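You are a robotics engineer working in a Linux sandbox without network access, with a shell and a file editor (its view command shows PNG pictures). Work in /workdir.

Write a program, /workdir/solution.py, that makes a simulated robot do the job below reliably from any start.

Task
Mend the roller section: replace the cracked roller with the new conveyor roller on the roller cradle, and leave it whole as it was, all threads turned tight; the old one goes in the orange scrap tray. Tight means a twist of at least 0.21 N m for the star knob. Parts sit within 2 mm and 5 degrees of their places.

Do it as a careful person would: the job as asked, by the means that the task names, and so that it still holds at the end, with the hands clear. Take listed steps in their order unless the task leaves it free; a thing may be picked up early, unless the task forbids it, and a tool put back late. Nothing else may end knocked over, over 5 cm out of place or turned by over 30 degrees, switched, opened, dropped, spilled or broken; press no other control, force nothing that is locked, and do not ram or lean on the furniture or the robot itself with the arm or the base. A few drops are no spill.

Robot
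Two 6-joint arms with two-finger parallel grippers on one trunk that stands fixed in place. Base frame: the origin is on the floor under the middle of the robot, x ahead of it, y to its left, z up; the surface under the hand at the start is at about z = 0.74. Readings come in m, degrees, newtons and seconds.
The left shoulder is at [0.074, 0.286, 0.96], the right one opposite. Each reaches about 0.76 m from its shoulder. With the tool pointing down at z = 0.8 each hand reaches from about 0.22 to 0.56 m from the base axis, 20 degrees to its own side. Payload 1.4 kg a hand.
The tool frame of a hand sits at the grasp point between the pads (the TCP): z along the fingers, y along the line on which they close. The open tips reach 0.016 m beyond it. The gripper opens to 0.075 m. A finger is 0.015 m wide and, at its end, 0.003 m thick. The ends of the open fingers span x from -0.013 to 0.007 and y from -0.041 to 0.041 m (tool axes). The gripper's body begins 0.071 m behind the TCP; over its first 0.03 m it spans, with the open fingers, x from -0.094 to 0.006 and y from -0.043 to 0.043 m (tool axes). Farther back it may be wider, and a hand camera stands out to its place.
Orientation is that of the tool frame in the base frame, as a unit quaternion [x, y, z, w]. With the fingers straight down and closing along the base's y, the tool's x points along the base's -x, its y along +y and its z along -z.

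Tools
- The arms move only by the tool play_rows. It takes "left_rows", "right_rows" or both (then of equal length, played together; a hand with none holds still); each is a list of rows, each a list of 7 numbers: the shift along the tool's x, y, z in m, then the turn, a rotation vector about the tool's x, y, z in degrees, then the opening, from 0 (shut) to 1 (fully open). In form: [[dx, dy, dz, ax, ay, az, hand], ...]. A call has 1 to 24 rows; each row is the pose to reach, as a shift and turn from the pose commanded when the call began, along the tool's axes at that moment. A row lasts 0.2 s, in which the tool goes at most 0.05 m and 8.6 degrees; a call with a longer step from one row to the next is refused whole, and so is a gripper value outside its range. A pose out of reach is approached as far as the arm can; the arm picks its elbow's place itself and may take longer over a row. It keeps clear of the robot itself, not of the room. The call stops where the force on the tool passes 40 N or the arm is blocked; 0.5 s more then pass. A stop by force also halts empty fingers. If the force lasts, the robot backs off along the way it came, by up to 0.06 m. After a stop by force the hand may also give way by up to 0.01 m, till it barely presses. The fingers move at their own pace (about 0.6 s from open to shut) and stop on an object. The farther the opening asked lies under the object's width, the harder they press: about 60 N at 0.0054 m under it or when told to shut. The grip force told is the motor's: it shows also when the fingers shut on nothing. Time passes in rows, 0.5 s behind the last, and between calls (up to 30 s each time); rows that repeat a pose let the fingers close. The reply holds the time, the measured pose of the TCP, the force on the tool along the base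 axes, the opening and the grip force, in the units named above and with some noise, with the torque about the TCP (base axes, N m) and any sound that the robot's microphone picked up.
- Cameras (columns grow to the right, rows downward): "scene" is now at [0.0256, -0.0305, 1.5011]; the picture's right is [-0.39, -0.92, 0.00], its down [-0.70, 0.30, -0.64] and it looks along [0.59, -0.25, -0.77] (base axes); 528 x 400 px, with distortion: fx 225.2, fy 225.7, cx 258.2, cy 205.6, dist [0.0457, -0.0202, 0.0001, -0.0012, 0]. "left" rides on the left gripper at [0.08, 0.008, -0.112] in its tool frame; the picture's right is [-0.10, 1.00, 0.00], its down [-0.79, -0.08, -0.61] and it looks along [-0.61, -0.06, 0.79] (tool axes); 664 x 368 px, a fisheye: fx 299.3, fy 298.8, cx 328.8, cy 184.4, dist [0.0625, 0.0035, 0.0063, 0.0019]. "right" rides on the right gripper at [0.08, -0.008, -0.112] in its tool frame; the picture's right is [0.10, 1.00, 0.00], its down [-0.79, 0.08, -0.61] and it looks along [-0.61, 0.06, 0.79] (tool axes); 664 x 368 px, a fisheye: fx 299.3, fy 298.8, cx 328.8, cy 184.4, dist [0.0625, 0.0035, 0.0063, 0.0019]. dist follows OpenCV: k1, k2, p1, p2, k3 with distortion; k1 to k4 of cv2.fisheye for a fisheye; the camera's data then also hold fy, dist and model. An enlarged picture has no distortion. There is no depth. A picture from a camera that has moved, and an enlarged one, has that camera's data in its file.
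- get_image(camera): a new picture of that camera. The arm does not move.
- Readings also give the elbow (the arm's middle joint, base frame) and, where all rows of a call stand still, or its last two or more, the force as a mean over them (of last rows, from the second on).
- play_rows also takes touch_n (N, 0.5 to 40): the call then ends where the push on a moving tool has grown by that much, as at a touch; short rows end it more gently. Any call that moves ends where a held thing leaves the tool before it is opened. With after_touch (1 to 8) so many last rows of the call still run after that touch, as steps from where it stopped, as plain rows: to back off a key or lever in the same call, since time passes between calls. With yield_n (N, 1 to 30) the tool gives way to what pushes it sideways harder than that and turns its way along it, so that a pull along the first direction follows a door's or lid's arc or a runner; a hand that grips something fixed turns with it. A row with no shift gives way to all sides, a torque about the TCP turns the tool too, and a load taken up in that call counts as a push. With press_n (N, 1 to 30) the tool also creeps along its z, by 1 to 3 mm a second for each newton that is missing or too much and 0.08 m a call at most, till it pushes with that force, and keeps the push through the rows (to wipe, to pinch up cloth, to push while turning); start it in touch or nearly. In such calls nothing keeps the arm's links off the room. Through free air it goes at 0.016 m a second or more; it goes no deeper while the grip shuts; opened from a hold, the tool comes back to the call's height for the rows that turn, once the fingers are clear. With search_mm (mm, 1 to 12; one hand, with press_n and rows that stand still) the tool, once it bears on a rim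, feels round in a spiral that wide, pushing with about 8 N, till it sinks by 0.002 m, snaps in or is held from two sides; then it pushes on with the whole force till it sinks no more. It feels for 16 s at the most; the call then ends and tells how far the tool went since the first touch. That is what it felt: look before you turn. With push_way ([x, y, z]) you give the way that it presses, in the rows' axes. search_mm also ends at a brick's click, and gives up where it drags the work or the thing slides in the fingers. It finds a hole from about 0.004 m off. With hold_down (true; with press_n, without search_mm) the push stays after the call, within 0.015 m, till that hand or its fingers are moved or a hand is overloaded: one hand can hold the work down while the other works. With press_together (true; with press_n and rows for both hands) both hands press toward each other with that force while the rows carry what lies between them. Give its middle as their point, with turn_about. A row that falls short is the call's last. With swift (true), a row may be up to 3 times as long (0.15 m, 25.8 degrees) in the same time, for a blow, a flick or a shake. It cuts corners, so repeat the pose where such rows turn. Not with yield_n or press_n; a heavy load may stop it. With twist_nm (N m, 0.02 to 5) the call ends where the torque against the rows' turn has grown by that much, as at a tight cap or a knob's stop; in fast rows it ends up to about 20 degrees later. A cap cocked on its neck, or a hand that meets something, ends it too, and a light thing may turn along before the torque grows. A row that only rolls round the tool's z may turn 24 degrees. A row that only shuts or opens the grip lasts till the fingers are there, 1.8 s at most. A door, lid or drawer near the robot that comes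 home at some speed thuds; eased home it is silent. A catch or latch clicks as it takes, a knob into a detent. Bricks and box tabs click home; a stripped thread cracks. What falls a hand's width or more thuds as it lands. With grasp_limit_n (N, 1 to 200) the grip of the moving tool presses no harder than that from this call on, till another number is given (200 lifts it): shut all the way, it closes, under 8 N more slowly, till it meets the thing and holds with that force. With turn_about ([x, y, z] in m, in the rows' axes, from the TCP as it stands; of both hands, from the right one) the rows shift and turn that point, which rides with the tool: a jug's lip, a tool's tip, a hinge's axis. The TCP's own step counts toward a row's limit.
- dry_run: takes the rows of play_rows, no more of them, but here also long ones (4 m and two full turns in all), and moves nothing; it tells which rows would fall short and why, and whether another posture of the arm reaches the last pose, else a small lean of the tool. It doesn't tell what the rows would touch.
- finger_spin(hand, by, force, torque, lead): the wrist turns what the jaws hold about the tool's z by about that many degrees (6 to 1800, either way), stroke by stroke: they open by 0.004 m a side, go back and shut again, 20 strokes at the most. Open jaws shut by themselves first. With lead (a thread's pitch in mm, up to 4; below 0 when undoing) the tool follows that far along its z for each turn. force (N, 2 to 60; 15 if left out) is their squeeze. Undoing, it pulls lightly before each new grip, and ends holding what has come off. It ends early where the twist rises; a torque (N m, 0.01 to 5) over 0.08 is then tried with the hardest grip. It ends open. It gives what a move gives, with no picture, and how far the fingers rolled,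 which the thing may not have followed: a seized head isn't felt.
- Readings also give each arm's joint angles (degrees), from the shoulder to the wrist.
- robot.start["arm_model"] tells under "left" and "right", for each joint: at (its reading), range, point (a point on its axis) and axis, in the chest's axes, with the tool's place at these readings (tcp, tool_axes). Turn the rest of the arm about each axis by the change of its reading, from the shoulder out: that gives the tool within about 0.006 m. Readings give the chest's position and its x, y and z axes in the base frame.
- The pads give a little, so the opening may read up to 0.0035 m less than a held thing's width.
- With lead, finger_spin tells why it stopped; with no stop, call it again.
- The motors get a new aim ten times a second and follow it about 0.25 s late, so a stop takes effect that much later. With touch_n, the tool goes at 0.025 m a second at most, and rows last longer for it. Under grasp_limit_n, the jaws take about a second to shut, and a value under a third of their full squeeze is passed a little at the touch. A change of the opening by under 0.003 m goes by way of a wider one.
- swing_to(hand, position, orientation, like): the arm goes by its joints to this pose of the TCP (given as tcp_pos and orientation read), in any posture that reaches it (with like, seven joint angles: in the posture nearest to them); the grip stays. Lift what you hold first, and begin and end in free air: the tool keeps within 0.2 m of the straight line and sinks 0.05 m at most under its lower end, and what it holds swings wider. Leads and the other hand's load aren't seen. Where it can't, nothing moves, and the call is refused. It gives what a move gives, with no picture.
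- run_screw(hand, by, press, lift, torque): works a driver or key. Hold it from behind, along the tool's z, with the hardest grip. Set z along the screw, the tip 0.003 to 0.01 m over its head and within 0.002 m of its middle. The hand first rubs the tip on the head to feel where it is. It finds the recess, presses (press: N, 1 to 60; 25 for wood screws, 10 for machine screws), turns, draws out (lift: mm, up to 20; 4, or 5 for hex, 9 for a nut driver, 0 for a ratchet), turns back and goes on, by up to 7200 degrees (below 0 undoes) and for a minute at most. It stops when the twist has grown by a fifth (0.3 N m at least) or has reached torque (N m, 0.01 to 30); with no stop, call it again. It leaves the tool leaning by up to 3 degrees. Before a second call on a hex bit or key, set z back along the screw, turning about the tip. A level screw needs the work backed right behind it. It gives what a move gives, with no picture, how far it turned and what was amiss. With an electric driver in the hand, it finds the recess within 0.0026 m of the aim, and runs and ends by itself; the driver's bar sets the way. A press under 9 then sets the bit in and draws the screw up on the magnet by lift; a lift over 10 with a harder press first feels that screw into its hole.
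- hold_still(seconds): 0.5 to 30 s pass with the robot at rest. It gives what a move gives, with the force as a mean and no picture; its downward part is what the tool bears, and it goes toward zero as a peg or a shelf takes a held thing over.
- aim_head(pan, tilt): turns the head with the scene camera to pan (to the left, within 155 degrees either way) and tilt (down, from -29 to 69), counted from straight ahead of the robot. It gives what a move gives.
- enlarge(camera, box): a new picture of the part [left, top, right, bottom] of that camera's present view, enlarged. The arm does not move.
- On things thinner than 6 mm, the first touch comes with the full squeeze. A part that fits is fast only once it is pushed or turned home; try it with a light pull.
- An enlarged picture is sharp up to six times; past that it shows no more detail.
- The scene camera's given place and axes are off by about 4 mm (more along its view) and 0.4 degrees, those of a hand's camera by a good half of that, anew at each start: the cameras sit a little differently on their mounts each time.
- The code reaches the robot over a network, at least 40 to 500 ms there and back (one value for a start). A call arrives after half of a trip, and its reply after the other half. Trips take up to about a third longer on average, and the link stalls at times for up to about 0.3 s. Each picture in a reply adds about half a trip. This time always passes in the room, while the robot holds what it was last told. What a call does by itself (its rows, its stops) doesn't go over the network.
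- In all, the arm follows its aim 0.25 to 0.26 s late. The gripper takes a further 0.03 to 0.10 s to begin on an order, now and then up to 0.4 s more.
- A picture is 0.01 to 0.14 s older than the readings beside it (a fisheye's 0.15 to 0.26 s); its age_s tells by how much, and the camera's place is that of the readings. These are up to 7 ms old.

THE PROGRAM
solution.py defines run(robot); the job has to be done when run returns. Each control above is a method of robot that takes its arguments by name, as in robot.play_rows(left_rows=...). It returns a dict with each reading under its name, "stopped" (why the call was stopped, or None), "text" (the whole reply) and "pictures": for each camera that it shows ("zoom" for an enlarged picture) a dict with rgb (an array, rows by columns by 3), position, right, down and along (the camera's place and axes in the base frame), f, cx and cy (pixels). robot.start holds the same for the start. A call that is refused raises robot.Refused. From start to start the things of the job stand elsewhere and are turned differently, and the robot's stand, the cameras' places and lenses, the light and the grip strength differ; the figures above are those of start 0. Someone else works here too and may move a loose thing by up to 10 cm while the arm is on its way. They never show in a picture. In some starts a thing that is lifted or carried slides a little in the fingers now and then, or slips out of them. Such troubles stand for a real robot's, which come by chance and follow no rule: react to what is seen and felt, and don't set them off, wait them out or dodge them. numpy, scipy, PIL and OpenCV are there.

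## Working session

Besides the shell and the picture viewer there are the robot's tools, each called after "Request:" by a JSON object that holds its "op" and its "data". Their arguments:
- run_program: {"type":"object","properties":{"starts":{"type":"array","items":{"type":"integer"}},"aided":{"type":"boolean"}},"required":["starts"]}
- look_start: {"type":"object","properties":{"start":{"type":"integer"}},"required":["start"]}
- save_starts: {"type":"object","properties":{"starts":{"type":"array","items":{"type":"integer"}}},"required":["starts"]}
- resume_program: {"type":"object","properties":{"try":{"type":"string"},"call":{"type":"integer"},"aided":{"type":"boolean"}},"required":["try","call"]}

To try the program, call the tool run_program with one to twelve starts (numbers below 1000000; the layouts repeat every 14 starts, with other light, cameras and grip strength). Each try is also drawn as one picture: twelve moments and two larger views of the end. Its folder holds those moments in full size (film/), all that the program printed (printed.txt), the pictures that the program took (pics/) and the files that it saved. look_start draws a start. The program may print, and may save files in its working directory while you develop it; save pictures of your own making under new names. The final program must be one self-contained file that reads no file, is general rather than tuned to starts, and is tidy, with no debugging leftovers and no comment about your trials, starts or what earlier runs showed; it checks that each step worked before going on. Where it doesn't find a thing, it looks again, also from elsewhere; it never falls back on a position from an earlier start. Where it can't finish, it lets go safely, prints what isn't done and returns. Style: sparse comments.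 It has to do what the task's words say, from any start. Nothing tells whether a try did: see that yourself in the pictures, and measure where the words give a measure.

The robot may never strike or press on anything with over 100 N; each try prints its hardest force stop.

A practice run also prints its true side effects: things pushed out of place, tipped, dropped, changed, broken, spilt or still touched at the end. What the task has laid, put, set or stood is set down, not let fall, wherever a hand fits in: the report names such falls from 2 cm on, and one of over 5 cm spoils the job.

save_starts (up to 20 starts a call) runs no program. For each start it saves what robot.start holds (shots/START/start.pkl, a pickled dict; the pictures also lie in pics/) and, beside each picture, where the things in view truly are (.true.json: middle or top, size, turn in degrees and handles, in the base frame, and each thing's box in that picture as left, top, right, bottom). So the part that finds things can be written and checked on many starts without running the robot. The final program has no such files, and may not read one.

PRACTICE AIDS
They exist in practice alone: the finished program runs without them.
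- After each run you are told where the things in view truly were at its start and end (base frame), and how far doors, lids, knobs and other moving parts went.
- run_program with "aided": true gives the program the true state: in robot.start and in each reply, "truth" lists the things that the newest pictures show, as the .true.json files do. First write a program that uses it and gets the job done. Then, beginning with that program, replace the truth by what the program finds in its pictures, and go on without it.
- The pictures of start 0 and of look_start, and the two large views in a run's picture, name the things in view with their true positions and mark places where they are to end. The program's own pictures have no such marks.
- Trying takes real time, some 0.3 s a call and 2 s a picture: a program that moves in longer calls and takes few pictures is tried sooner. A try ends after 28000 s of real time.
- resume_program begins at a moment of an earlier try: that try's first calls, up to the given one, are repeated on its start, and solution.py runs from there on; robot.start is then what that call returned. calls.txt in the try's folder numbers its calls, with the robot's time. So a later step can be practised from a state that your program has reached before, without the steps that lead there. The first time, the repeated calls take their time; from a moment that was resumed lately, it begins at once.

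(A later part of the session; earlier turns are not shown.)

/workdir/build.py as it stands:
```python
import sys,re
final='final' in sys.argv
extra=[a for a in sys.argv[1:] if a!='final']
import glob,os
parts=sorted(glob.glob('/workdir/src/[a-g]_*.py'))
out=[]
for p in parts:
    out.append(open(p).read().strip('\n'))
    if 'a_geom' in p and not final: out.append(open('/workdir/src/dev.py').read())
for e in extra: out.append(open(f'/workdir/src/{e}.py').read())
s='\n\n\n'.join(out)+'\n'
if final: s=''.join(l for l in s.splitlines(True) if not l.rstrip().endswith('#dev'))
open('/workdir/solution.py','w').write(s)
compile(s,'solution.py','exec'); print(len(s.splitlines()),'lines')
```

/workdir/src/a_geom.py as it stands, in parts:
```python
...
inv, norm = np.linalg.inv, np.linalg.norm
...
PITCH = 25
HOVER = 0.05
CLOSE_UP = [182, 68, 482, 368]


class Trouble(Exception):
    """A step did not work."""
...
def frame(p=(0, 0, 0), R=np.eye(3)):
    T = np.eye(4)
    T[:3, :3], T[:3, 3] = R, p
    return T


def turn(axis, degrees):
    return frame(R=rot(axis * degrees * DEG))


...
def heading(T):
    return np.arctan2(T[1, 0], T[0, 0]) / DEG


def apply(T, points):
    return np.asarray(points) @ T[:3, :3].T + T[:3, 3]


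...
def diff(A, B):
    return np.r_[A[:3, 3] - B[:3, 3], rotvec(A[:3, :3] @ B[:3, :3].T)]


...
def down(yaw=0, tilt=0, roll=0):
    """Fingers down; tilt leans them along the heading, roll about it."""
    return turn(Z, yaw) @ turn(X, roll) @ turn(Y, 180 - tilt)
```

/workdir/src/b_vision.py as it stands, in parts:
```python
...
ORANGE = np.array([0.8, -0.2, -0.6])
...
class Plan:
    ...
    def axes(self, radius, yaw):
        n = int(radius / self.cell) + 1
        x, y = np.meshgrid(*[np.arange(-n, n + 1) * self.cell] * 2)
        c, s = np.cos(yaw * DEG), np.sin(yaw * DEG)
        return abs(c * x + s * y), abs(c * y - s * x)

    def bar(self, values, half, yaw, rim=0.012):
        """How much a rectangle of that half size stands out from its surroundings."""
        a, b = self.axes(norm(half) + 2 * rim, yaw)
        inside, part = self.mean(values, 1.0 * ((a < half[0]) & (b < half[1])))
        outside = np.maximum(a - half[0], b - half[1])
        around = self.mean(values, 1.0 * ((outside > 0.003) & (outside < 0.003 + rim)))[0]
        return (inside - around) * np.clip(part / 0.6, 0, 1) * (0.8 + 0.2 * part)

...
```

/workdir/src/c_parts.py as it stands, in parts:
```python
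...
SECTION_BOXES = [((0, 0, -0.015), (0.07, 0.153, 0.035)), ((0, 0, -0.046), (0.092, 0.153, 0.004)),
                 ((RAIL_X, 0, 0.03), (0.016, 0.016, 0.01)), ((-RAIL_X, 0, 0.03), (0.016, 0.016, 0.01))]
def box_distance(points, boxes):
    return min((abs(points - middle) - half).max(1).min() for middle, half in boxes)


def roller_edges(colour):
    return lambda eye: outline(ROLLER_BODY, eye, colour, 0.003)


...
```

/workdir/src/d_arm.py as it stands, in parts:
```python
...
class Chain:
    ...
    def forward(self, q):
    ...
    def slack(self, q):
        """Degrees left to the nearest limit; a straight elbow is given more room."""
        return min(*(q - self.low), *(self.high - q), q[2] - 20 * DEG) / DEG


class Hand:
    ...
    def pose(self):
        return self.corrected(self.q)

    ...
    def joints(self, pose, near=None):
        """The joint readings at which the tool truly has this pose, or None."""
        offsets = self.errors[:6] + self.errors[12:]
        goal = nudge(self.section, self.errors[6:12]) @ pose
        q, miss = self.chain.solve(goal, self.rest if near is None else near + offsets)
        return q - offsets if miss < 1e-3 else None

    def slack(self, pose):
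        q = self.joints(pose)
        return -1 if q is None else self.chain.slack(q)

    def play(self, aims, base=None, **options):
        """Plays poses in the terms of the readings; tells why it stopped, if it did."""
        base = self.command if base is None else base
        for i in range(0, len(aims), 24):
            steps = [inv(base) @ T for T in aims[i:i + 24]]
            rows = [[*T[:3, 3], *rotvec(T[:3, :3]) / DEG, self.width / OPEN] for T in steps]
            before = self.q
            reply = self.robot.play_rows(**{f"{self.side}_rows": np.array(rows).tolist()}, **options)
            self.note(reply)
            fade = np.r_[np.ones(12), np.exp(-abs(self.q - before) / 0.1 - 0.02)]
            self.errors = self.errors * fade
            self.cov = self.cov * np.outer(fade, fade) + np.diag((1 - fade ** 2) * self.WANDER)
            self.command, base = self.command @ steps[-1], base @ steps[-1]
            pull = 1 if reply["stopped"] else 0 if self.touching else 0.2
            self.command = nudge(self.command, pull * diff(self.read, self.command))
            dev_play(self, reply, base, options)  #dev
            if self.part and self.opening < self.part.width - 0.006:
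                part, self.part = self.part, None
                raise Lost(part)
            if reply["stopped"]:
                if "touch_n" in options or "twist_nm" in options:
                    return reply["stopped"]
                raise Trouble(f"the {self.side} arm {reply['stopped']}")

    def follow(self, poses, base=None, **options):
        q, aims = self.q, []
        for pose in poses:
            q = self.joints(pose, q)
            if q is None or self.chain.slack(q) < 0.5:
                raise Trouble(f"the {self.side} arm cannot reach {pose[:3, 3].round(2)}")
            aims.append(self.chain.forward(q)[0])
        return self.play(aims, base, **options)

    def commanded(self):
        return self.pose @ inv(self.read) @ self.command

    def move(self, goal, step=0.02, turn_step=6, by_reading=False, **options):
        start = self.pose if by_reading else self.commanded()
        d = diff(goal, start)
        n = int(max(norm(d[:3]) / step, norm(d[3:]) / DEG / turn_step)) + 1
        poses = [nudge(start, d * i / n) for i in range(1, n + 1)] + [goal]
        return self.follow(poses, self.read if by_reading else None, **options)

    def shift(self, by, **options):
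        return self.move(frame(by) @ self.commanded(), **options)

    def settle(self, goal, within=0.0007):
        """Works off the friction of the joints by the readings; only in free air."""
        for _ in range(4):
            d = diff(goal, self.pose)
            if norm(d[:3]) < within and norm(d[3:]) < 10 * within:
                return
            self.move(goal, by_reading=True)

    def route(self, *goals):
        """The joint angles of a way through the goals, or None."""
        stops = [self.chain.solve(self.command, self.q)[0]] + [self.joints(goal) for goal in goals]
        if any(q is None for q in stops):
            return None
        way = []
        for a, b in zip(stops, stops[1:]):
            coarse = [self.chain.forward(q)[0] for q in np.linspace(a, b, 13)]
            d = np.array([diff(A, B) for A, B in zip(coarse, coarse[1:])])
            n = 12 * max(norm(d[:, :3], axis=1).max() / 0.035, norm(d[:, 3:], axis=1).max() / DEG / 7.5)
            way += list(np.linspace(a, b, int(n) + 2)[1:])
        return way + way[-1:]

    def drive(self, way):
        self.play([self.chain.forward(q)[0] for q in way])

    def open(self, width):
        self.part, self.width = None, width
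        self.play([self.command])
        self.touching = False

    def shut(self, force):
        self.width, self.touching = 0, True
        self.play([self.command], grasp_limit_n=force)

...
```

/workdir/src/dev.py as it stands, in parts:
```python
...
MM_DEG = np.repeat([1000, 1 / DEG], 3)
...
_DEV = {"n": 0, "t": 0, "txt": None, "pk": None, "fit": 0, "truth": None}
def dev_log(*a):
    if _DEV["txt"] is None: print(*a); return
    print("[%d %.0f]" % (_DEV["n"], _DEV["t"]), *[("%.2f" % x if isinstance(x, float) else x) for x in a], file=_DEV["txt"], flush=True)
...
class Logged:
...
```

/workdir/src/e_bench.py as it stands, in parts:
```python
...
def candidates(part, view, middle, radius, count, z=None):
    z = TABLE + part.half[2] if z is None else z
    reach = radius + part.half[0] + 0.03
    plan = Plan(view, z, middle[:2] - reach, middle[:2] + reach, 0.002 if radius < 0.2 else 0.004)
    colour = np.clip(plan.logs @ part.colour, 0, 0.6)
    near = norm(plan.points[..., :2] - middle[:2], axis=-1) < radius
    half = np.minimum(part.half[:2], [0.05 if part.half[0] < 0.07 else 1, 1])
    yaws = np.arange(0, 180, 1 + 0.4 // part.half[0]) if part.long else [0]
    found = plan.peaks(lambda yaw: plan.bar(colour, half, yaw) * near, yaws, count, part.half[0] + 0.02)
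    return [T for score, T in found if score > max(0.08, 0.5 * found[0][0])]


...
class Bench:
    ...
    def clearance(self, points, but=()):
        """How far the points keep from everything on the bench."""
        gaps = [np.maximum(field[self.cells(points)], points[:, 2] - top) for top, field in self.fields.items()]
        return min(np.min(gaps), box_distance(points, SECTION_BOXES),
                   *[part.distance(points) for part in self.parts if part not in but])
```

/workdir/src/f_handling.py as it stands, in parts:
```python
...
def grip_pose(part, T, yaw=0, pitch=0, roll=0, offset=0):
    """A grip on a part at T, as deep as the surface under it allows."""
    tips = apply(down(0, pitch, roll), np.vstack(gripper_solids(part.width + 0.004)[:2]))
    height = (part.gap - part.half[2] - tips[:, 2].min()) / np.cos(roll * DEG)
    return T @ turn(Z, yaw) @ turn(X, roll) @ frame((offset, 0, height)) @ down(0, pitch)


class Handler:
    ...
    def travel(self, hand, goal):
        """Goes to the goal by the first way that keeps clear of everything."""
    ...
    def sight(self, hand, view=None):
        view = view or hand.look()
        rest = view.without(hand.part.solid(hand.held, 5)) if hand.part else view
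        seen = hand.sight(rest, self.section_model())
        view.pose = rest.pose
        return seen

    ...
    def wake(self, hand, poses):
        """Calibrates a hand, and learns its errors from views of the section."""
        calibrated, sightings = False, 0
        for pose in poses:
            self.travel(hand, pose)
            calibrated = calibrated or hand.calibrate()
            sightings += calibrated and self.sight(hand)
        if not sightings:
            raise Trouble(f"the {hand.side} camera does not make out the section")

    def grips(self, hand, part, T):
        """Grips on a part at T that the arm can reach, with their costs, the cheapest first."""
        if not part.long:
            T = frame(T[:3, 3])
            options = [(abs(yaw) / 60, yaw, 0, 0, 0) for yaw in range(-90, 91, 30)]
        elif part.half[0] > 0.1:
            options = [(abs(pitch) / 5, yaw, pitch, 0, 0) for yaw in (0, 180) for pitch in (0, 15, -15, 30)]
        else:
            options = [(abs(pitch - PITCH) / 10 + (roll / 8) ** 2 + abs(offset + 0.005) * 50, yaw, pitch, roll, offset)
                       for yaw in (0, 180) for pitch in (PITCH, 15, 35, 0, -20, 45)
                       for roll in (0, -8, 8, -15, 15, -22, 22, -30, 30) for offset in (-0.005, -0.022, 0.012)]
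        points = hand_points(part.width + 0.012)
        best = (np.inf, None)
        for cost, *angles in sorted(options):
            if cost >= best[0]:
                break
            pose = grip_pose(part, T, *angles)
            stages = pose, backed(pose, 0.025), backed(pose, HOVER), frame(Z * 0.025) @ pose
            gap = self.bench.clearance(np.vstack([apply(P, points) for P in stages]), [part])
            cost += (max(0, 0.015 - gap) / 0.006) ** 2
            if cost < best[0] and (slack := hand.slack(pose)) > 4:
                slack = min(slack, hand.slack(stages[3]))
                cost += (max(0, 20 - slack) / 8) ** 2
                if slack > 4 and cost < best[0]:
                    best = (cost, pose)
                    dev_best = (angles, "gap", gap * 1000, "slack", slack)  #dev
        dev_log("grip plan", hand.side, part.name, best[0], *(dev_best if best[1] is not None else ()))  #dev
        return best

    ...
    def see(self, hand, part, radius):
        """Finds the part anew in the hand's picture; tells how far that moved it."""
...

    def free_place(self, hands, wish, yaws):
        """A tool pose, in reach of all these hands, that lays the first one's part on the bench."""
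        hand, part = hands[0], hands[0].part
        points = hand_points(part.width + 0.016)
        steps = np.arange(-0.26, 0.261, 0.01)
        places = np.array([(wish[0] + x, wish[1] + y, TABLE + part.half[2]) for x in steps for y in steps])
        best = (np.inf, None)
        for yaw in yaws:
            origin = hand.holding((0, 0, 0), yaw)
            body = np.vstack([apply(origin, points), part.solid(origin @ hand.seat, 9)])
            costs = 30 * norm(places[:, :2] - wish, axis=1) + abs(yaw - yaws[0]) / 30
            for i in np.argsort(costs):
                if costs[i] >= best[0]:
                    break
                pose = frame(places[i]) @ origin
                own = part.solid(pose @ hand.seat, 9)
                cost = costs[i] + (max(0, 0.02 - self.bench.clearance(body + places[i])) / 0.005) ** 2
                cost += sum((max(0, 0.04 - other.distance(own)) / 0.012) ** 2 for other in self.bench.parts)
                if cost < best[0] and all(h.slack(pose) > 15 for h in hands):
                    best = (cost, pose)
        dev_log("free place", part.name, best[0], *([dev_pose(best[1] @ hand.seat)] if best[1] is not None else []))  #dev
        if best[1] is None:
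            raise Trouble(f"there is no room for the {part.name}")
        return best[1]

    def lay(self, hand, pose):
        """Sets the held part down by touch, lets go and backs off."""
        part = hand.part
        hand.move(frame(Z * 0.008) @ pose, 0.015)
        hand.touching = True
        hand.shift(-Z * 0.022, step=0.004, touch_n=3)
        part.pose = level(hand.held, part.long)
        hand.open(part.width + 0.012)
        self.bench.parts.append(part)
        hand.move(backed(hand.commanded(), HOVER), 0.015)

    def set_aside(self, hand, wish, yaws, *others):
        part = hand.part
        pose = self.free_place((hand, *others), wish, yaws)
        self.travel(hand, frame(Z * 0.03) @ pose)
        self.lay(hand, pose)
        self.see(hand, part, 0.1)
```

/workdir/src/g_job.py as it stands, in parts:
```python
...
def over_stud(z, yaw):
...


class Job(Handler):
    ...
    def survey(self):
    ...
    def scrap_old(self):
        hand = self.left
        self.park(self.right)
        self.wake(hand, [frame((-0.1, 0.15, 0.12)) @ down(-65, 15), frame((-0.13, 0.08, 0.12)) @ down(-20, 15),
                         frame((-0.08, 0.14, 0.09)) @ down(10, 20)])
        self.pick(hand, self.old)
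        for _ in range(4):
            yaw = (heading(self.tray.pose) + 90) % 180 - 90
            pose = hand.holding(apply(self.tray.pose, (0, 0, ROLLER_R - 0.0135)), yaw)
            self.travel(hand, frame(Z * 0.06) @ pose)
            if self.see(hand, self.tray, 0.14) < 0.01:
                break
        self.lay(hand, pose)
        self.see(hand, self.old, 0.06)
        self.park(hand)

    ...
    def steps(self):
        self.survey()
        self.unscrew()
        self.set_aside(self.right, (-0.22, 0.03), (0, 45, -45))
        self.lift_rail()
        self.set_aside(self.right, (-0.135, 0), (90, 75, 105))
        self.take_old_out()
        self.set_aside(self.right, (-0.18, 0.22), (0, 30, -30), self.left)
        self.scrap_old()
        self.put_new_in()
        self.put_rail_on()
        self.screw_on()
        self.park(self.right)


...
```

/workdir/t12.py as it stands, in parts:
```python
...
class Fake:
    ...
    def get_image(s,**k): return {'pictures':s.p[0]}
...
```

View /workdir/pics/a.png

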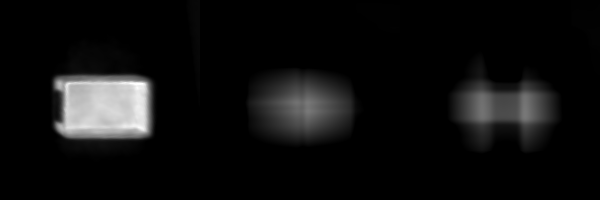

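```bash
cd /workdir && python3 - <<'EOF'
def sub(p,*pairs):
    p='/workdir/src/'+p+'.py'; s=open(p).read()
    for a,b in zip(pairs[::2],pairs[1::2]):
        assert s.count(a)==1,(p,a,s.count(a)); s=s.replace(a,b)
    open(p,'w').write(s)
import inspect
open('/workdir/ed.py','w').write('''def sub(p,*pairs):
    p='/workdir/src/'+p+'.py'; s=open(p).read()
    for a,b in zip(pairs[::2],pairs[1::2]):
        assert s.count(a)==1,(p,a,s.count(a)); s=s.replace(a,b)
    open(p,'w').write(s)
def between(p,a,b,new):
    p='/workdir/src/'+p+'.py'; s=open(p).read()
    i=s.index(a); j=s.index(b,i+1) if b else len(s)
    open(p,'w').write(s[:i]+new+s[j:])
''')
sub('b_vision','def bar(self, values, half, yaw, rim=0.012):','def bar(self, values, half, yaw, gap, rim=0.014):',
 'self.axes(norm(half) + 2 * rim, yaw)','self.axes(norm(half + gap + rim), yaw)',
 '(outside > 0.003) & (outside < 0.003 + rim)','(outside > gap) & (outside < gap + rim)')
sub('e_bench','plan.bar(colour, half, yaw) * near','plan.bar(colour, half, yaw, 0.8 * part.half[2]) * near',
 'reach = radius + part.half[0] + 0.03','reach = radius + part.half[0] + 0.04',
 'box_distance(points, SECTION_BOXES),\n','box_distance(points, SECTION_BOXES),\n                   box_distance(apply(self.section, points), [ROBOT_PLATE]),\n')
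sub('a_geom','HOVER = 0.05\n','HOVER = 0.05\nROBOT_PLATE = ((0, 0, 0.7), (0.18, 0.45, 0.19))\n')
sub('f_handling','''    def free_place(self, hands, wish, yaws):
        """A tool pose, in reach of all these hands, that lays the first one's part on the bench."""
        hand, part = hands[0], hands[0].part
''','''    def free_place(self, hand, wish, yaws, taker):
        """A tool pose that lays the held part on the bench near wish, handy for the taker."""
        part = hand.part
''','''if cost < best[0] and all(h.slack(pose) > 15 for h in hands):''','''if cost < best[0] and hand.slack(pose) > 15 and handy(pose @ hand.seat):''',
'''        best = (np.inf, None)
        for yaw in yaws:
''','''
        def handy(T):
            poses = [grip_pose(part, T, yaw, PITCH) for yaw in (0, 180)] if taker else []
            return not taker or any(self.bench.clearance(apply(P, points)) > 0.008 and taker.slack(P) > 15
                                    for P in poses)

        best = (np.inf, None)
        for yaw in yaws:
''','def set_aside(self, hand, wish, yaws, *others):','def set_aside(self, hand, wish, yaws, taker=None):',
'self.free_place((hand, *others), wish, yaws)','self.free_place(hand, wish, yaws, taker)',
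'''        hand.shift(-Z * 0.022, step=0.004, touch_n=3)
''','''        hand.shift(-Z * 0.022, step=0.004, touch_n=3)
        if hand.pose[2, 3] > pose[2, 3] + 0.012:
            raise Trouble(f"something is in the way of the {part.name}")
''','''        for pose in poses:
            self.travel(hand, pose)
''','''        for pose in filter(lambda pose: hand.slack(pose) > 5, poses):
            self.travel(hand, pose)
''')
sub('g_job','frame((-0.13, 0.08, 0.12)) @ down(-20, 15)','frame((-0.11, 0.12, 0.1)) @ down(-30, 20)',
'(-0.18, 0.22), (0, 30, -30), self.left','(-0.15, 0.22), (0, 30, 60, 90), self.left',
'''        self.lay(hand, pose)
        self.see(hand, self.old, 0.06)''','''        self.lay(hand, pose)
        self.old.edges, self.old.colour = roller_edges(-ORANGE), -ORANGE
        self.see(hand, self.old, 0.06)''')
EOF
python3 build.py
```

```text
1373 lines
```

Request:
{"op": "run_program", "data": {"starts": [0,1,5], "aided": true}}

```text
start 0: the program ran to its end; ended at 521 s after 316 calls; force stops 0; side effects: none; picture: runs/015_start0/film.png
truly, at the start (base frame, m): conveyor roller middle [0.515, -0.073, 0.785], turned -90.0 degrees; conveyor roller middle [0.515, -0.124, 0.785], turned -90.0 degrees; conveyor roller middle [0.515, -0.175, 0.785], turned -90.0 degrees; conveyor roller middle [0.3, -0.313, 0.753], turned 175.0 degrees; conveyor roller middle [0.515, -0.276, 0.785], turned -90.0 degrees; conveyor roller middle [0.515, -0.327, 0.785], turned -90.0 degrees; guide rail middle [0.455, -0.2, 0.8], turned -90.0 degrees; guide rail middle [0.575, -0.2, 0.8], turned -90.0 degrees; star knob middle [0.455, -0.2, 0.82], turned -90.0 degrees; star knob middle [0.575, -0.2, 0.82], turned -90.0 degrees; cracked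 roller middle [0.515, -0.225, 0.785], turned -90.0 degrees; orange scrap tray top [0.515, 0.11, 0.744], turned -90.0 degrees; bearing box middle [0.24, -0.04, 0.757], turned -95.0 degrees; photo eye box middle [0.28, -0.46, 0.755], turned -98.0 degrees; scrap tray middle [0.515, 0.11, 0.757], turned -90.0 degrees; roller cradle middle [0.515, -0.5, 0.749], turned -90.0 degrees
truly, at the end (base frame, m): conveyor roller middle [0.515, -0.073, 0.785], turned -90.0 degrees; conveyor roller middle [0.515, -0.124, 0.785], turned -90.0 degrees; conveyor roller middle [0.515, -0.174, 0.785], turned -90.0 degrees; conveyor roller middle [0.512, -0.244, 0.777], turned -118.0 degrees; conveyor roller middle [0.515, -0.276, 0.785], turned -90.0 degrees; conveyor roller middle [0.515, -0.327, 0.785], turned -90.0 degrees; guide rail middle [0.455, -0.2, 0.805], turned -44.0 degrees; guide rail middle [0.575, -0.2, 0.8], turned -90.0 degrees; star knob middle [0.521, -0.203, 0.759], turned 25.0 degrees; star knob middle [0.575, -0.2, 0.82], turned -90.0 degrees; cracked roller middle [0.514, 0.109, 0.756], turned -90.0 degrees; orange scrap tray top [0.515, 0.11, 0.744], turned -90.0 degrees; bearing box middle [0.24, -0.04, 0.757], turned -95.0 degrees; roller cradle middle [0.515, -0.5, 0.749], turned -90.0 degrees; photo eye box middle [0.28, -0.46, 0.755], turned -98.0 degrees; scrap tray middle [0.515, 0.11, 0.757], turned -90.0 degrees
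Not done: the right hand missed the star knob

start 1: the program ran to its end; ended at 510 s after 301 calls; force stops 0; side effects: section rail0 is still touched; section knob0 is still touched; picture: runs/015_start1/film.png
truly, at the start (base frame, m): conveyor roller middle [0.515, -0.023, 0.785], turned -90.0 degrees; conveyor roller middle [0.515, -0.074, 0.785], turned -90.0 degrees; conveyor roller middle [0.515, -0.125, 0.785], turned -90.0 degrees; conveyor roller middle [0.662, -0.376, 0.752], turned -171.0 degrees; conveyor roller middle [0.515, -0.226, 0.785], turned -90.0 degrees; conveyor roller middle [0.515, -0.277, 0.785], turned -90.0 degrees; guide rail middle [0.455, -0.15, 0.8], turned -90.0 degrees; guide rail middle [0.575, -0.15, 0.8], turned -90.0 degrees; star knob middle [0.455, -0.15, 0.82], turned -90.0 degrees; star knob middle [0.575, -0.15, 0.82], turned -90.0 degrees; cracked roller middle [0.515, -0.175, 0.785], turned -90.0 degrees; orange scrap tray top [0.515, 0.16, 0.744], turned -90.0 degrees; bearing box middle [0.24, 0.01, 0.757], turned -95.0 degrees; photo eye box middle [0.28, -0.41, 0.755], turned -98.0 degrees; scrap tray middle [0.515, 0.16, 0.757], turned -90.0 degrees; roller cradle middle [0.515, -0.45, 0.749], turned -90.0 degrees
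truly, at the end (base frame, m): conveyor roller middle [0.515, -0.023, 0.785], turned -90.0 degrees; conveyor roller middle [0.515, -0.074, 0.785], turned -90.0 degrees; conveyor roller middle [0.516, -0.125, 0.785], turned -90.0 degrees; conveyor roller middle [0.512, -0.175, 0.778], turned -66.0 degrees; conveyor roller middle [0.515, -0.226, 0.785], turned -90.0 degrees; conveyor roller middle [0.515, -0.277, 0.785], turned -90.0 degrees; guide rail middle [0.455, -0.15, 0.804], turned -135.0 degrees; guide rail middle [0.575, -0.15, 0.8], turned -90.0 degrees; star knob middle [0.465, -0.145, 0.829], turned -45.0 degrees; star knob middle [0.575, -0.15, 0.82], turned -90.0 degrees; cracked roller middle [0.517, 0.159, 0.756], turned -90.0 degrees; orange scrap tray top [0.515, 0.16, 0.744], turned -90.0 degrees; bearing box middle [0.24, 0.01, 0.757], turned -95.0 degrees; scrap tray middle [0.515, 0.16, 0.757], turned -90.0 degrees; roller cradle middle [0.515, -0.45, 0.749], turned -90.0 degrees; leaflet middle [0.799, -0.046, 0.873], turned -97.0 degrees
Not done: the right arm stopped in row 24 (right hand): the arm was blocked (hand on something outside); the commanded pose is now the measured one

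start 5: the program ran to its end; ended at 621 s after 353 calls; force stops 0; side effects: none; picture: runs/015_start5/film.png
truly, at the start (base frame, m): conveyor roller middle [0.515, 0.027, 0.785], turned -90.0 degrees; conveyor roller middle [0.515, -0.024, 0.785], turned -90.0 degrees; conveyor roller middle [0.515, -0.075, 0.785], turned -90.0 degrees; conveyor roller middle [0.328, -0.141, 0.752], turned 19.0 degrees; conveyor roller middle [0.515, -0.176, 0.785], turned -90.0 degrees; conveyor roller middle [0.515, -0.227, 0.785], turned -90.0 degrees; guide rail middle [0.455, -0.1, 0.8], turned -90.0 degrees; guide rail middle [0.575, -0.1, 0.8], turned -90.0 degrees; star knob middle [0.455, -0.1, 0.82], turned -90.0 degrees; star knob middle [0.575, -0.1, 0.82], turned -90.0 degrees; cracked roller middle [0.515, -0.125, 0.785], turned -90.0 degrees; orange scrap tray top [0.515, 0.21, 0.744], turned -90.0 degrees; bearing box middle [0.24, 0.06, 0.757], turned -95.0 degrees; photo eye box middle [0.28, -0.36, 0.755], turned -98.0 degrees; scrap tray middle [0.515, 0.21, 0.757], turned -90.0 degrees; roller cradle middle [0.515, -0.4, 0.749], turned -90.0 degrees
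truly, at the end (base frame, m): conveyor roller middle [0.515, 0.027, 0.785], turned -90.0 degrees; conveyor roller middle [0.515, -0.024, 0.785], turned -90.0 degrees; conveyor roller middle [0.515, -0.075, 0.785], turned -90.0 degrees; conveyor roller middle [0.516, -0.125, 0.785], turned -90.0 degrees; conveyor roller middle [0.515, -0.176, 0.785], turned -90.0 degrees; conveyor roller middle [0.515, -0.227, 0.785], turned -90.0 degrees; guide rail middle [0.455, -0.1, 0.8], turned -90.0 degrees; guide rail middle [0.575, -0.1, 0.8], turned -90.0 degrees; star knob middle [0.455, -0.1, 0.82], turned -105.0 degrees; star knob middle [0.575, -0.1, 0.82], turned -90.0 degrees; cracked roller middle [0.516, 0.209, 0.756], turned 90.0 degrees; orange scrap tray top [0.515, 0.21, 0.744], turned -90.0 degrees; photo eye box middle [0.28, -0.36, 0.755], turned -98.0 degrees
```

```bash
cd /workdir && cat > lg.sh <<'EOF'
#!/bin/bash
# lg.sh RUN START FROM TO : compact log
awk -v a=$3 -v b=$4 '{n=substr($1,2)+0; if(n>=a&&n<=b) print}' runs/$1_start$2/log.txt | sed -E 's/^\[([0-9]+) [0-9]+\]/\1/; s/ +/ /g; s/\[ /[/g; s/grasp_limit_n/G/; s/stopped in row/STOP/; s/\(right hand\)//' | cut -c1-${5:-150}
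EOF
chmod +x lg.sh; for s in 0 1 5; do grep -nE " in | down | stud | pins | wiggled |seated|held" runs/015_start$s/log.txt | grep -v STOP | cut -c1-100 | grep -v " r \["; echo; done; n=$(grep -E "\] in " runs/015_start0/log.txt | sed -E 's/^\[([0-9]+).*/\1/'); ./lg.sh 015 0 $((n-13)) $((n+4)) 130
```

```text
223:[164 294] l [ -8.4 309.1 -23.2] y-0.5 p24.8 r0.0 lag [-0.7 -0.4 15.3  0.1  0.2 -0.1] F [ 0.7 -0.
300:[209 363] in [ -6.7 -25.9   6.8] y-0.0 p-13.8 r-0.3
302:[210 366] down [ -7.8 -24.9   2.2] y0.1 p-1.9 r0.6
365:[247 413] stud [-60.0   1.0  28.5] y90.0 p-0.1 r0.1
371:[249 416] pins [-59.3   0.4  24.4] y90.0 p-0.6 r-0.5
373:[250 422] wiggled [-59.5   0.6  23.7] y90.2 p-1.0 r-0.9
375:[251 427] wiggled [-59.7   0.7  23.1] y90.0 p-0.9 r-0.8
377:[252 433] wiggled [-59.7   0.7  23.0] y90.0 p-0.7 r-1.0
431:[286 479] on stud [-57.6   0.8  45.6] y-127.8 p-0.5 r0.7

239:[179 310] l [-11.4 312.2 -23.2] y0.5 p24.3 r-0.2 lag [ 0.4 -0.9 14.5 -0.1  0.1 -0.2] F [ 0.0  0.
315:[225 384] in [ -9.1 -25.6   0.5] y0.2 p-14.6 r-0.2
317:[226 387] down [ -6.2 -24.3  -0.9] y-0.4 p-1.5 r1.2
375:[261 432] stud [-58.3   1.9  40.8] y89.9 p0.5 r-0.6
381:[263 436] pins [-58.7   1.5  39.9] y89.7 p-0.1 r-1.0
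383:[264 441] wiggled [-58.7   1.6  39.6] y89.8 p-0.2 r-1.7
385:[265 447] wiggled [-58.6   1.6  39.7] y89.4 p0.0 r-1.8
387:[266 452] wiggled [-58.4   1.7  39.6] y89.2 p-0.1 r-2.0
439:[299 503] on stud [-59.1  -0.8  46.8] y-134.9 p-0.1 r-0.2
442:[301 510] TROUBLE the right arm stopped in row 24 (right hand): the arm was blocked (hand on som

227:[166 308] l [ -6.8 310.7 -24.6] y0.1 p25.5 r0.1 lag [-0.7  0.2 16.9  0.1  0.3  0.3] F [ 1.4 -1.1
283:[199 357] in [ -0.5 -26.0   7.4] y-0.1 p-13.1 r-0.3
285:[200 360] down [  0.3 -24.1  -4.9] y0.1 p-0.4 r0.5
344:[236 400] stud [-60.0  -0.4  27.3] y90.1 p0.1 r-0.2
350:[238 404] pins [-61.0   0.1   9.0] y89.9 p-0.1 r-0.0
402:[268 445] on stud [-57.2   1.1  41.9] y-130.7 p-0.5 r0.2
478:[340 596] seated after 9
487:[348 612] held [0.14, -0.06, 0.07]

196 r [-13.5 -25.3 14.0] y0.0 p14.9 r0.1 lag [0.7 -0.4 0.2 -0.0 -0.1 -0.1] F [-0.3 0.3 -0.9] Mz 0.01 w 24.1/26 
197 r [-14.8 -24.4 13.3] y-0.0 p14.8 r0.2 lag [-0.6 0.5 -0.5 0.1 0.0 -0.1] F [1.3 -0.2 -0.7] Mz 0.04 w 24.1/27 
198 r [-15.4 -24.9 13.6] y0.4 p14.7 r0.0 lag [-1.2 0.0 -0.2 -0.1 0.2 0.2] F [-0.9 -0.6 -0.8] Mz 0.00 w 24.1/26 
199 fit#47 inspect new roller 0.71/39
199 slid [0.1 -0.2 -0.1 0.1 0.1 0.2]
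199 fit#48 sight 0.62/283
199 news [-0.2 -0.1 -0.9 0.1 0.0 -0.1] chi2 1
200 r [-13.7 -24.4 14.2] y0.3 p14.9 r0.1 lag [0.3 0.4 0.5 -0.0 -0.0 -0.1] F [-0.1 0.2 -0.4] Mz 0.00 w 24.1/26 
201 r [-13.7 -24.6 14.2] y0.3 p14.9 r0.1 lag [0.3 0.2 0.5 -0.0 -0.0 -0.1] F [0.6 0.1 0.4] Mz -0.03 w 24.1/26 
202 r [-13.6 -24.6 13.9] y0.3 p15.1 r0.1 lag [0.4 0.1 0.2 -0.0 -0.2 -0.0] F [-0.3 0.2 -1.3] Mz 0.01 w 24.1/26 
203 r [-13.8 -24.8 15.1] y0.3 p14.6 r0.1 lag [0.2 -0.1 1.3 -0.0 0.3 -0.0] F [-0.2 -0.7 -0.4] Mz 0.04 w 24.1/27 
204 fit#49 inspect new roller 0.70/39
204 slid [-0.7 0.1 1.4 0.1 -0.6 0.2]
204 fit#50 sight 0.60/274
204 news [-0.4 0.7 0.2 -0.0 -0.0 0.0] chi2 2
205 r [-14.5 -24.3 16.0] y0.7 p14.4 r0.1 lag [0.4 0.6 1.2 -0.1 -0.1 0.2] F [-0.8 -0.4 0.1] Mz -0.04 w 24.1/26 
206 r [-14.7 -24.6 15.5] y0.6 p14.4 r0.3 lag [0.3 0.3 0.6 0.1 -0.1 0.1] F [0.5 0.3 -1.1] Mz -0.01 w 24.1/26 
207 r [-14.8 -24.7 15.0] y0.6 p14.4 r0.3 lag [0.2 0.2 0.2 0.1 -0.1 0.1] F [-0.1 -0.3 0.6] Mz -0.01 w 24.1/27 
208 fit#51 inspect new roller 0.64/35
208 slid [-0.1 -0.0 0.2 0.1 -0.2 0.1]
208 fit#52 sight 0.59/269
208 news [-0.1 0.9 -0.1 -0.0 -0.0 0.1] chi2 4
209 r [-9.2 -25.4 13.3] y0.7 p12.3 r-0.0 lag [-9.9 -0.4 0.8 -0.3 1.8 0.0] F [-3.2 -1.5 0.2] Mz -0.01 w 24.1/26 
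209 in [-6.7 -25.9 6.8] y-0.0 p-13.8 r-0.3
210 r [-11.5 -24.5 8.0] y0.5 p24.3 r0.7 lag [-8.0 0.4 9.4 0.6 1.9 0.1] F [-4.6 0.0 8.0] Mz -0.16 w 24.2/26 
210 down [-7.8 -24.9 2.2] y0.1 p-1.9 r0.6
211 r [-1.8 -23.5 8.5] y0.3 p27.2 r0.9 lag [1.6 1.4 10.5 0.9 -1.1 0.1] F [-0.9 -0.8 0.7] Mz 0.01 w 39.7/0 
212 r [-3.3 -24.4 47.1] y0.6 p26.0 r0.3 lag [0.8 0.3 -1.0 0.2 0.1 0.0] F [0.4 0.6 0.0] Mz 0.00 w 39.7/0 
213 fit#53 sight 0.58/345
213 news [-0.8 -1.0 -0.9 0.2 0.3 -0.2] chi2 4
```

```bash
cd /workdir && ./lg.sh 015 1 257 261 125 | grep -v news; echo; ./lg.sh 015 5 266 278 140 | grep -vE "news|fit"; echo ...; ./lg.sh 015 5 335 353 175 | grep -vE "news|fit|travel"
```

```text
257 r [-60.0 -0.8 57.7] y90.2 p0.0 r-0.1 lag [-0.1 1.0 -2.6 -0.1 -0.0 0.2] F [0.6 0.7 -1.1] Mz 0.00 w 17.3/31 
258 r [-60.5 -1.8 57.9] y90.1 p-0.0 r-0.0 lag [-0.7 0.0 -2.3 -0.2 0.1 0.1] F [1.0 -0.1 -0.7] Mz 0.02 w 17.3/31 
259 r [-61.7 -3.0 58.9] y89.9 p-0.2 r0.2 lag [-1.8 -1.1 -1.4 -0.3 0.2 -0.2] F [-0.3 -0.5 -2.1] Mz -0.03 w 17.3/31 
260 r [-58.0 0.1 63.5] y90.1 p0.5 r-0.3 lag [1.7 1.8 3.2 0.4 -0.2 0.0] F [0.1 0.3 -1.4] Mz 0.00 w 17.3/32 
261 r [-58.3 0.1 51.0] y89.9 p0.6 r-0.7 lag [1.3 1.8 14.8 0.5 -0.6 -0.1] F [0.1 0.2 4.4] Mz 0.02 w 17.3/31 
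261 stud [-58.3 1.9 40.8] y89.9 p0.5 r-0.6

266 r [-59.5 -0.4 58.4] y120.2 p3.0 r-0.1 lag [0.4 -0.3 0.6 0.2 -0.0 0.2] F [-0.5 0.6 -0.5] Mz -0.05 w 30.5/26 
267 r [-59.9 -0.1 58.8] y120.2 p2.9 r-0.1 lag [-0.0 0.1 0.9 0.1 0.0 0.2] F [-0.4 -0.7 0.2] Mz 0.00 w 30.5/26 
268 r [-57.2 0.9 49.8] y120.2 p2.8 r-0.6 lag [2.5 0.8 10.9 0.2 -0.5 0.2] F [0.9 0.4 6.7] Mz 0.02 w 30.5/26 
268 on stud [-57.2 1.1 41.9] y-130.7 p-0.5 r0.2
269 r [-57.2 0.7 49.7] y119.7 p2.9 r-0.9 lag [2.4 0.6 10.8 0.5 -0.7 -0.3] F [-1.5 -0.7 3.6] Mz -0.04 w 31.0/13 G=10 
270 r [-58.8 -1.3 43.0] y-66.5 p3.1 r0.2 lag [1.4 -2.2 4.0 -0.3 -0.4 0.1] F [0.6 0.6 0.3] Mz 0.02 w 30.9/12 
271 r [-59.7 -0.6 42.8] y-89.3 p2.8 r-0.0 lag [0.6 -1.4 4.0 -0.1 -0.1 0.7] F [-0.5 -1.2 1.6] Mz 0.04 w 30.9/12 
272 r [-58.9 -2.1 42.9] y-89.8 p1.0 r0.1 lag [1.0 -2.2 -1.2 -1.0 -0.1 0.2] F [0.4 -0.2 -2.0] Mz 0.00 w 30.9/12 
273 r [-58.8 -0.1 43.1] y-89.8 p0.4 r0.1 lag [1.1 -0.2 -0.9 -0.4 -0.1 0.2] F [-0.4 0.1 -0.1] Mz 0.00 w 45.8/0 
274 r [-59.4 -0.5 43.5] y119.6 p0.1 r-0.0 lag [0.6 -0.6 -0.4 0.1 0.1 -0.4] F [0.0 -1.0 0.1] Mz 0.04 w 45.8/0 swift=True 
276 r [-59.8 -1.5 43.6] y119.8 p0.0 r0.0 lag [-0.4 -0.4 -0.2 0.1 0.1 0.0] F [-0.6 -0.9 -0.7] Mz 0.02 w 30.6/11 G=10 
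277 r [-59.2 -0.1 42.2] y-73.2 p0.2 r0.3 lag [0.9 -0.7 3.1 -0.1 -0.3 0.5] F [1.3 0.3 1.8] Mz 0.05 w 30.6/11 twist_nm=0.12 
278 r [-59.1 0.4 42.2] y-89.2 p-0.2 r0.1 lag [0.9 -0.3 3.1 0.2 -0.1 0.7] F [0.0 0.6 1.9] Mz 0.05 w 30.6/11 twist_nm=0.12 
...
335 r [-59.5 0.3 41.1] y-89.3 p0.1 r0.1 lag [0.5 0.3 2.3 -0.1 -0.2 0.7] F [0.0 -0.4 0.4] Mz 0.05 w 30.7/12 
336 r [-58.4 1.0 41.9] y-89.8 p0.1 r0.4 lag [1.6 0.9 3.1 -0.1 -0.4 0.2] F [0.3 -0.4 0.1] Mz -0.03 w 45.8/0 
337 r [-60.5 0.3 37.8] y120.2 p0.2 r0.2 lag [-0.5 0.3 -1.0 0.1 0.2 0.2] F [-1.9 -1.7 0.0] Mz 0.02 w 45.8/0 swift=True 
338 r [-60.8 0.0 39.9] y120.2 p0.0 r0.2 lag [-0.7 -0.1 1.3 -0.1 0.1 0.1] F [-0.4 0.1 0.8] Mz 0.03 w 30.7/11 G=10 
339 r [-59.2 -0.1 39.2] y-72.9 p0.5 r0.3 lag [0.8 -0.2 2.3 -0.4 -0.5 1.0] F [2.3 1.6 1.5] Mz 0.08 w 30.7/12 twist_nm=0.12 
340 r [-59.4 -1.2 38.8] y-82.1 p0.7 r0.2 lag [0.6 -1.3 2.1 -0.6 -0.6 7.9] F [0.9 0.6 -1.0] Mz -0.05 w 30.7/12 twist_nm=0.12 STOP 3 : the torque grew by the amount asked; the c
340 seated after 9
341 r [-59.4 -0.6 37.8] y-82.1 p0.4 r0.3 lag [0.1 0.6 -1.0 0.2 -0.1 -0.0] F [0.1 0.8 -0.5] Mz -0.01 w 45.7/0 
342 r [-59.7 0.8 40.3] y30.1 p0.4 r0.1 lag [0.3 0.8 2.3 0.3 -0.3 0.1] F [-1.0 -0.7 -0.3] Mz 0.01 w 45.7/0 
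343 r [-60.7 -0.2 38.1] y30.2 p-0.0 r0.1 lag [-0.7 -0.2 0.1 0.1 0.1 0.2] F [-0.6 -1.0 0.6] Mz 0.01 w 45.7/0 
345 r [-59.7 0.3 38.8] y29.9 p0.1 r-0.1 lag [0.3 0.2 0.9 -0.0 -0.2 -0.1] F [-1.9 -0.9 -0.6] Mz 0.04 w 45.7/0 
346 r [-59.4 0.4 38.6] y30.1 p-0.0 r-0.1 lag [0.5 1.1 1.7 0.2 -0.1 0.2] F [0.3 0.0 1.1] Mz 0.02 w 30.5/58 G=60 
347 r [-59.2 -0.7 38.4] y22.0 p0.4 r-0.1 lag [0.9 -0.7 0.2 0.1 -0.9 11.8] F [0.0 -1.3 1.0] Mz 0.06 w 30.5/58 twist_nm=0.3 STOP 14 : the torque grew by the amount asked; the co
348 held [0.14, -0.06, 0.07]
349 r [-59.2 -0.5 38.3] y22.0 p0.4 r-0.0 lag [0.0 0.2 -0.1 0.1 0.0 0.0] F [-0.5 -0.2 1.1] Mz -0.05 w 49.5/0 
350 r [-59.7 -2.0 84.7] y21.9 p-0.1 r-0.1 lag [0.0 -1.2 -3.2 -0.1 0.5 -0.1] F [0.5 0.2 -0.5] Mz -0.02 w 49.5/0 
352 r [-220.8 -251.5 178.1] y-19.9 p0.0 r-0.0 lag [0.6 0.7 0.4 -0.0 -0.1 -0.0] F [1.2 -0.4 0.4] Mz 0.04 w 49.5/0 
353 r [-402.7 -502.3 196.0] y-75.1 p0.3 r0.0 lag [-2.4 0.0 -2.0 -0.3 -0.1 -0.5] F [0.0 -0.2 -0.1] Mz -0.03 w 49.5/0 
```

```bash
cd /workdir && python3 - <<'EOF'
from ed import *
between('d_arm','    def settle(self','    def route(self','''    def approach(self, goal, onward=-Z):
        """Comes up to the goal with each joint turning the way it will when the tool goes onward.

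        Friction then leaves the same lag each time, and the lag is taken into the command.
        """
        q = self.joints(goal, self.q)
        if q is None:
            raise Trouble(f"the {self.side} arm cannot reach {goal[:3, 3].round(2)}")
        ways = np.linalg.lstsq(self.chain.forward(q)[1], np.r_[onward, 0, 0, 0], rcond=None)[0]
        run_up = np.where(ways < -0.3, 1, -1) * np.radians([0.8, 1.0, 1.0, 1.5, 1.5, 1.8])
        self.drive([q + run_up * part for part in (1, 1, 0.6, 0.3, 0, 0)])
        self.command = self.read

    def off(self, goal):
        d = diff(goal, self.pose)
        return max(norm(d[:3]), 0.08 * norm(d[3:]))

''')
sub('d_arm','''    def move(self, goal, step=0.02, turn_step=6, by_reading=False, **options):
        start = self.pose if by_reading else self.commanded()
''','''    def move(self, goal, step=0.02, turn_step=6, **options):
        start = self.commanded()
''','self.follow(poses, self.read if by_reading else None, **options)','self.follow(poses, **options)',
'def follow(self, poses, base=None, **options):','def follow(self, poses, **options):','self.play(aims, base, **options)','self.play(aims, **options)',
'def play(self, aims, base=None, **options):','def play(self, aims, **options):','base = self.command if base is None else base','base = self.command')
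EOF
cat > src/x5.py <<'EOF'
def run(robot):
    robot = Logged(robot); J = Job(robot); J.survey(); h = J.right
    for goal in (over_stud(.075, 90), over_stud(.075, 120), frame((-.015,-.025,.06))@down(0,13)):
        J.travel(h, frame((-.02,0,.02))@goal); h.move(goal)
        for i in range(3):
            h.approach(goal); dev_log("APP", diff(h.pose, goal)*MM_DEG)
        for dz in (.005,.012):
            g = frame(-Z*dz)@goal; h.touching=True; h.move(g,.004); dev_log("APP down", diff(h.pose, g)*MM_DEG); h.touching=False
    h.width=.046; J.travel(h, over_stud(.07, 0)); h.approach(over_stud(.06,0)); J.sight(h); h.approach(over_stud(.06,0)); h.move(over_stud(.038,0),.005)
    h.shut(60)
    def step(a):
        h.follow([over_stud(.038,a)]*2)
        t=""
        if a%6==0:
            robot.get_image(camera="right"); t=[k["yaw"] for k in _DEV["truth"] if k["name"]=="star knob" and k["centre"][0]<.5]
        dev_log("TW", a, "%.1f"%(heading(h.pose@turn(Y,180))), "%.2f"%h.moment[2], t)
    try:
        for a in list(range(0,31,2))+list(range(28,-60,-2)): step(a)
    except Trouble as e: print(e)
EOF
python3 build.py x5
```

```text
1404 lines
```

Request:
{"op": "run_program", "data": {"starts": [1,0], "aided": true}}

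```text
start 1: the program ran to its end; ended at 169 s after 129 calls; force stops 0; side effects: section knob0 is still touched; picture: runs/016_start1/film.png
truly, at the start (base frame, m): conveyor roller middle [0.515, -0.023, 0.785], turned -90.0 degrees; conveyor roller middle [0.515, -0.074, 0.785], turned -90.0 degrees; conveyor roller middle [0.515, -0.125, 0.785], turned -90.0 degrees; conveyor roller middle [0.662, -0.376, 0.752], turned -171.0 degrees; conveyor roller middle [0.515, -0.226, 0.785], turned -90.0 degrees; conveyor roller middle [0.515, -0.277, 0.785], turned -90.0 degrees; guide rail middle [0.455, -0.15, 0.8], turned -90.0 degrees; guide rail middle [0.575, -0.15, 0.8], turned -90.0 degrees; star knob middle [0.455, -0.15, 0.82], turned -90.0 degrees; star knob middle [0.575, -0.15, 0.82], turned -90.0 degrees; cracked roller middle [0.515, -0.175, 0.785], turned -90.0 degrees; orange scrap tray top [0.515, 0.16, 0.744], turned -90.0 degrees; bearing box middle [0.24, 0.01, 0.757], turned -95.0 degrees; photo eye box middle [0.28, -0.41, 0.755], turned -98.0 degrees; scrap tray middle [0.515, 0.16, 0.757], turned -90.0 degrees; roller cradle middle [0.515, -0.45, 0.749], turned -90.0 degrees
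truly, at the end (base frame, m): conveyor roller middle [0.515, -0.023, 0.785], turned -90.0 degrees; conveyor roller middle [0.515, -0.074, 0.785], turned -90.0 degrees; conveyor roller middle [0.515, -0.125, 0.785], turned -90.0 degrees; conveyor roller middle [0.662, -0.376, 0.752], turned -171.0 degrees; conveyor roller middle [0.515, -0.226, 0.785], turned -90.0 degrees; conveyor roller middle [0.515, -0.277, 0.785], turned -90.0 degrees; guide rail middle [0.455, -0.15, 0.8], turned -90.0 degrees; guide rail middle [0.575, -0.15, 0.8], turned -90.0 degrees; star knob middle [0.455, -0.15, 0.82], turned -127.0 degrees; star knob middle [0.575, -0.15, 0.82], turned -90.0 degrees; cracked roller middle [0.515, -0.175, 0.785], turned -90.0 degrees; orange scrap tray top [0.515, 0.16, 0.744], turned -90.0 degrees; bearing box middle [0.24, 0.01, 0.757], turned -95.0 degrees; roller cradle middle [0.515, -0.45, 0.749], turned -90.0 degrees; photo eye box middle [0.28, -0.41, 0.755], turned -98.0 degrees; scrap tray middle [0.515, 0.16, 0.757], turned -90.0 degrees

start 0: the program ran to its end; ended at 168 s after 129 calls; force stops 0; side effects: section rail0 is still touched; section knob0 is still touched; picture: runs/016_start0/film.png
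truly, at the start (base frame, m): conveyor roller middle [0.515, -0.073, 0.785], turned -90.0 degrees; conveyor roller middle [0.515, -0.124, 0.785], turned -90.0 degrees; conveyor roller middle [0.515, -0.175, 0.785], turned -90.0 degrees; conveyor roller middle [0.3, -0.313, 0.753], turned 175.0 degrees; conveyor roller middle [0.515, -0.276, 0.785], turned -90.0 degrees; conveyor roller middle [0.515, -0.327, 0.785], turned -90.0 degrees; guide rail middle [0.455, -0.2, 0.8], turned -90.0 degrees; guide rail middle [0.575, -0.2, 0.8], turned -90.0 degrees; star knob middle [0.455, -0.2, 0.82], turned -90.0 degrees; star knob middle [0.575, -0.2, 0.82], turned -90.0 degrees; cracked roller middle [0.515, -0.225, 0.785], turned -90.0 degrees; orange scrap tray top [0.515, 0.11, 0.744], turned -90.0 degrees; bearing box middle [0.24, -0.04, 0.757], turned -95.0 degrees; photo eye box middle [0.28, -0.46, 0.755], turned -98.0 degrees; scrap tray middle [0.515, 0.11, 0.757], turned -90.0 degrees; roller cradle middle [0.515, -0.5, 0.749], turned -90.0 degrees
truly, at the end (base frame, m): conveyor roller middle [0.515, -0.073, 0.785], turned -90.0 degrees; conveyor roller middle [0.515, -0.124, 0.785], turned -90.0 degrees; conveyor roller middle [0.515, -0.175, 0.785], turned -90.0 degrees; conveyor roller middle [0.3, -0.313, 0.753], turned 175.0 degrees; conveyor roller middle [0.515, -0.276, 0.785], turned -90.0 degrees; conveyor roller middle [0.515, -0.327, 0.785], turned -90.0 degrees; guide rail middle [0.455, -0.2, 0.8], turned -90.0 degrees; guide rail middle [0.575, -0.2, 0.8], turned -90.0 degrees; star knob middle [0.455, -0.2, 0.82], turned -142.0 degrees; star knob middle [0.575, -0.2, 0.82], turned -90.0 degrees; cracked roller middle [0.515, -0.225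, 0.785], turned -90.0 degrees; orange scrap tray top [0.515, 0.11, 0.744], turned -90.0 degrees; bearing box middle [0.24, -0.04, 0.757], turned -95.0 degrees; roller cradle middle [0.515, -0.5, 0.749], turned -90.0 degrees; photo eye box middle [0.28, -0.46, 0.755], turned -98.0 degrees; scrap tray middle [0.515, 0.11, 0.757], turned -90.0 degrees
```

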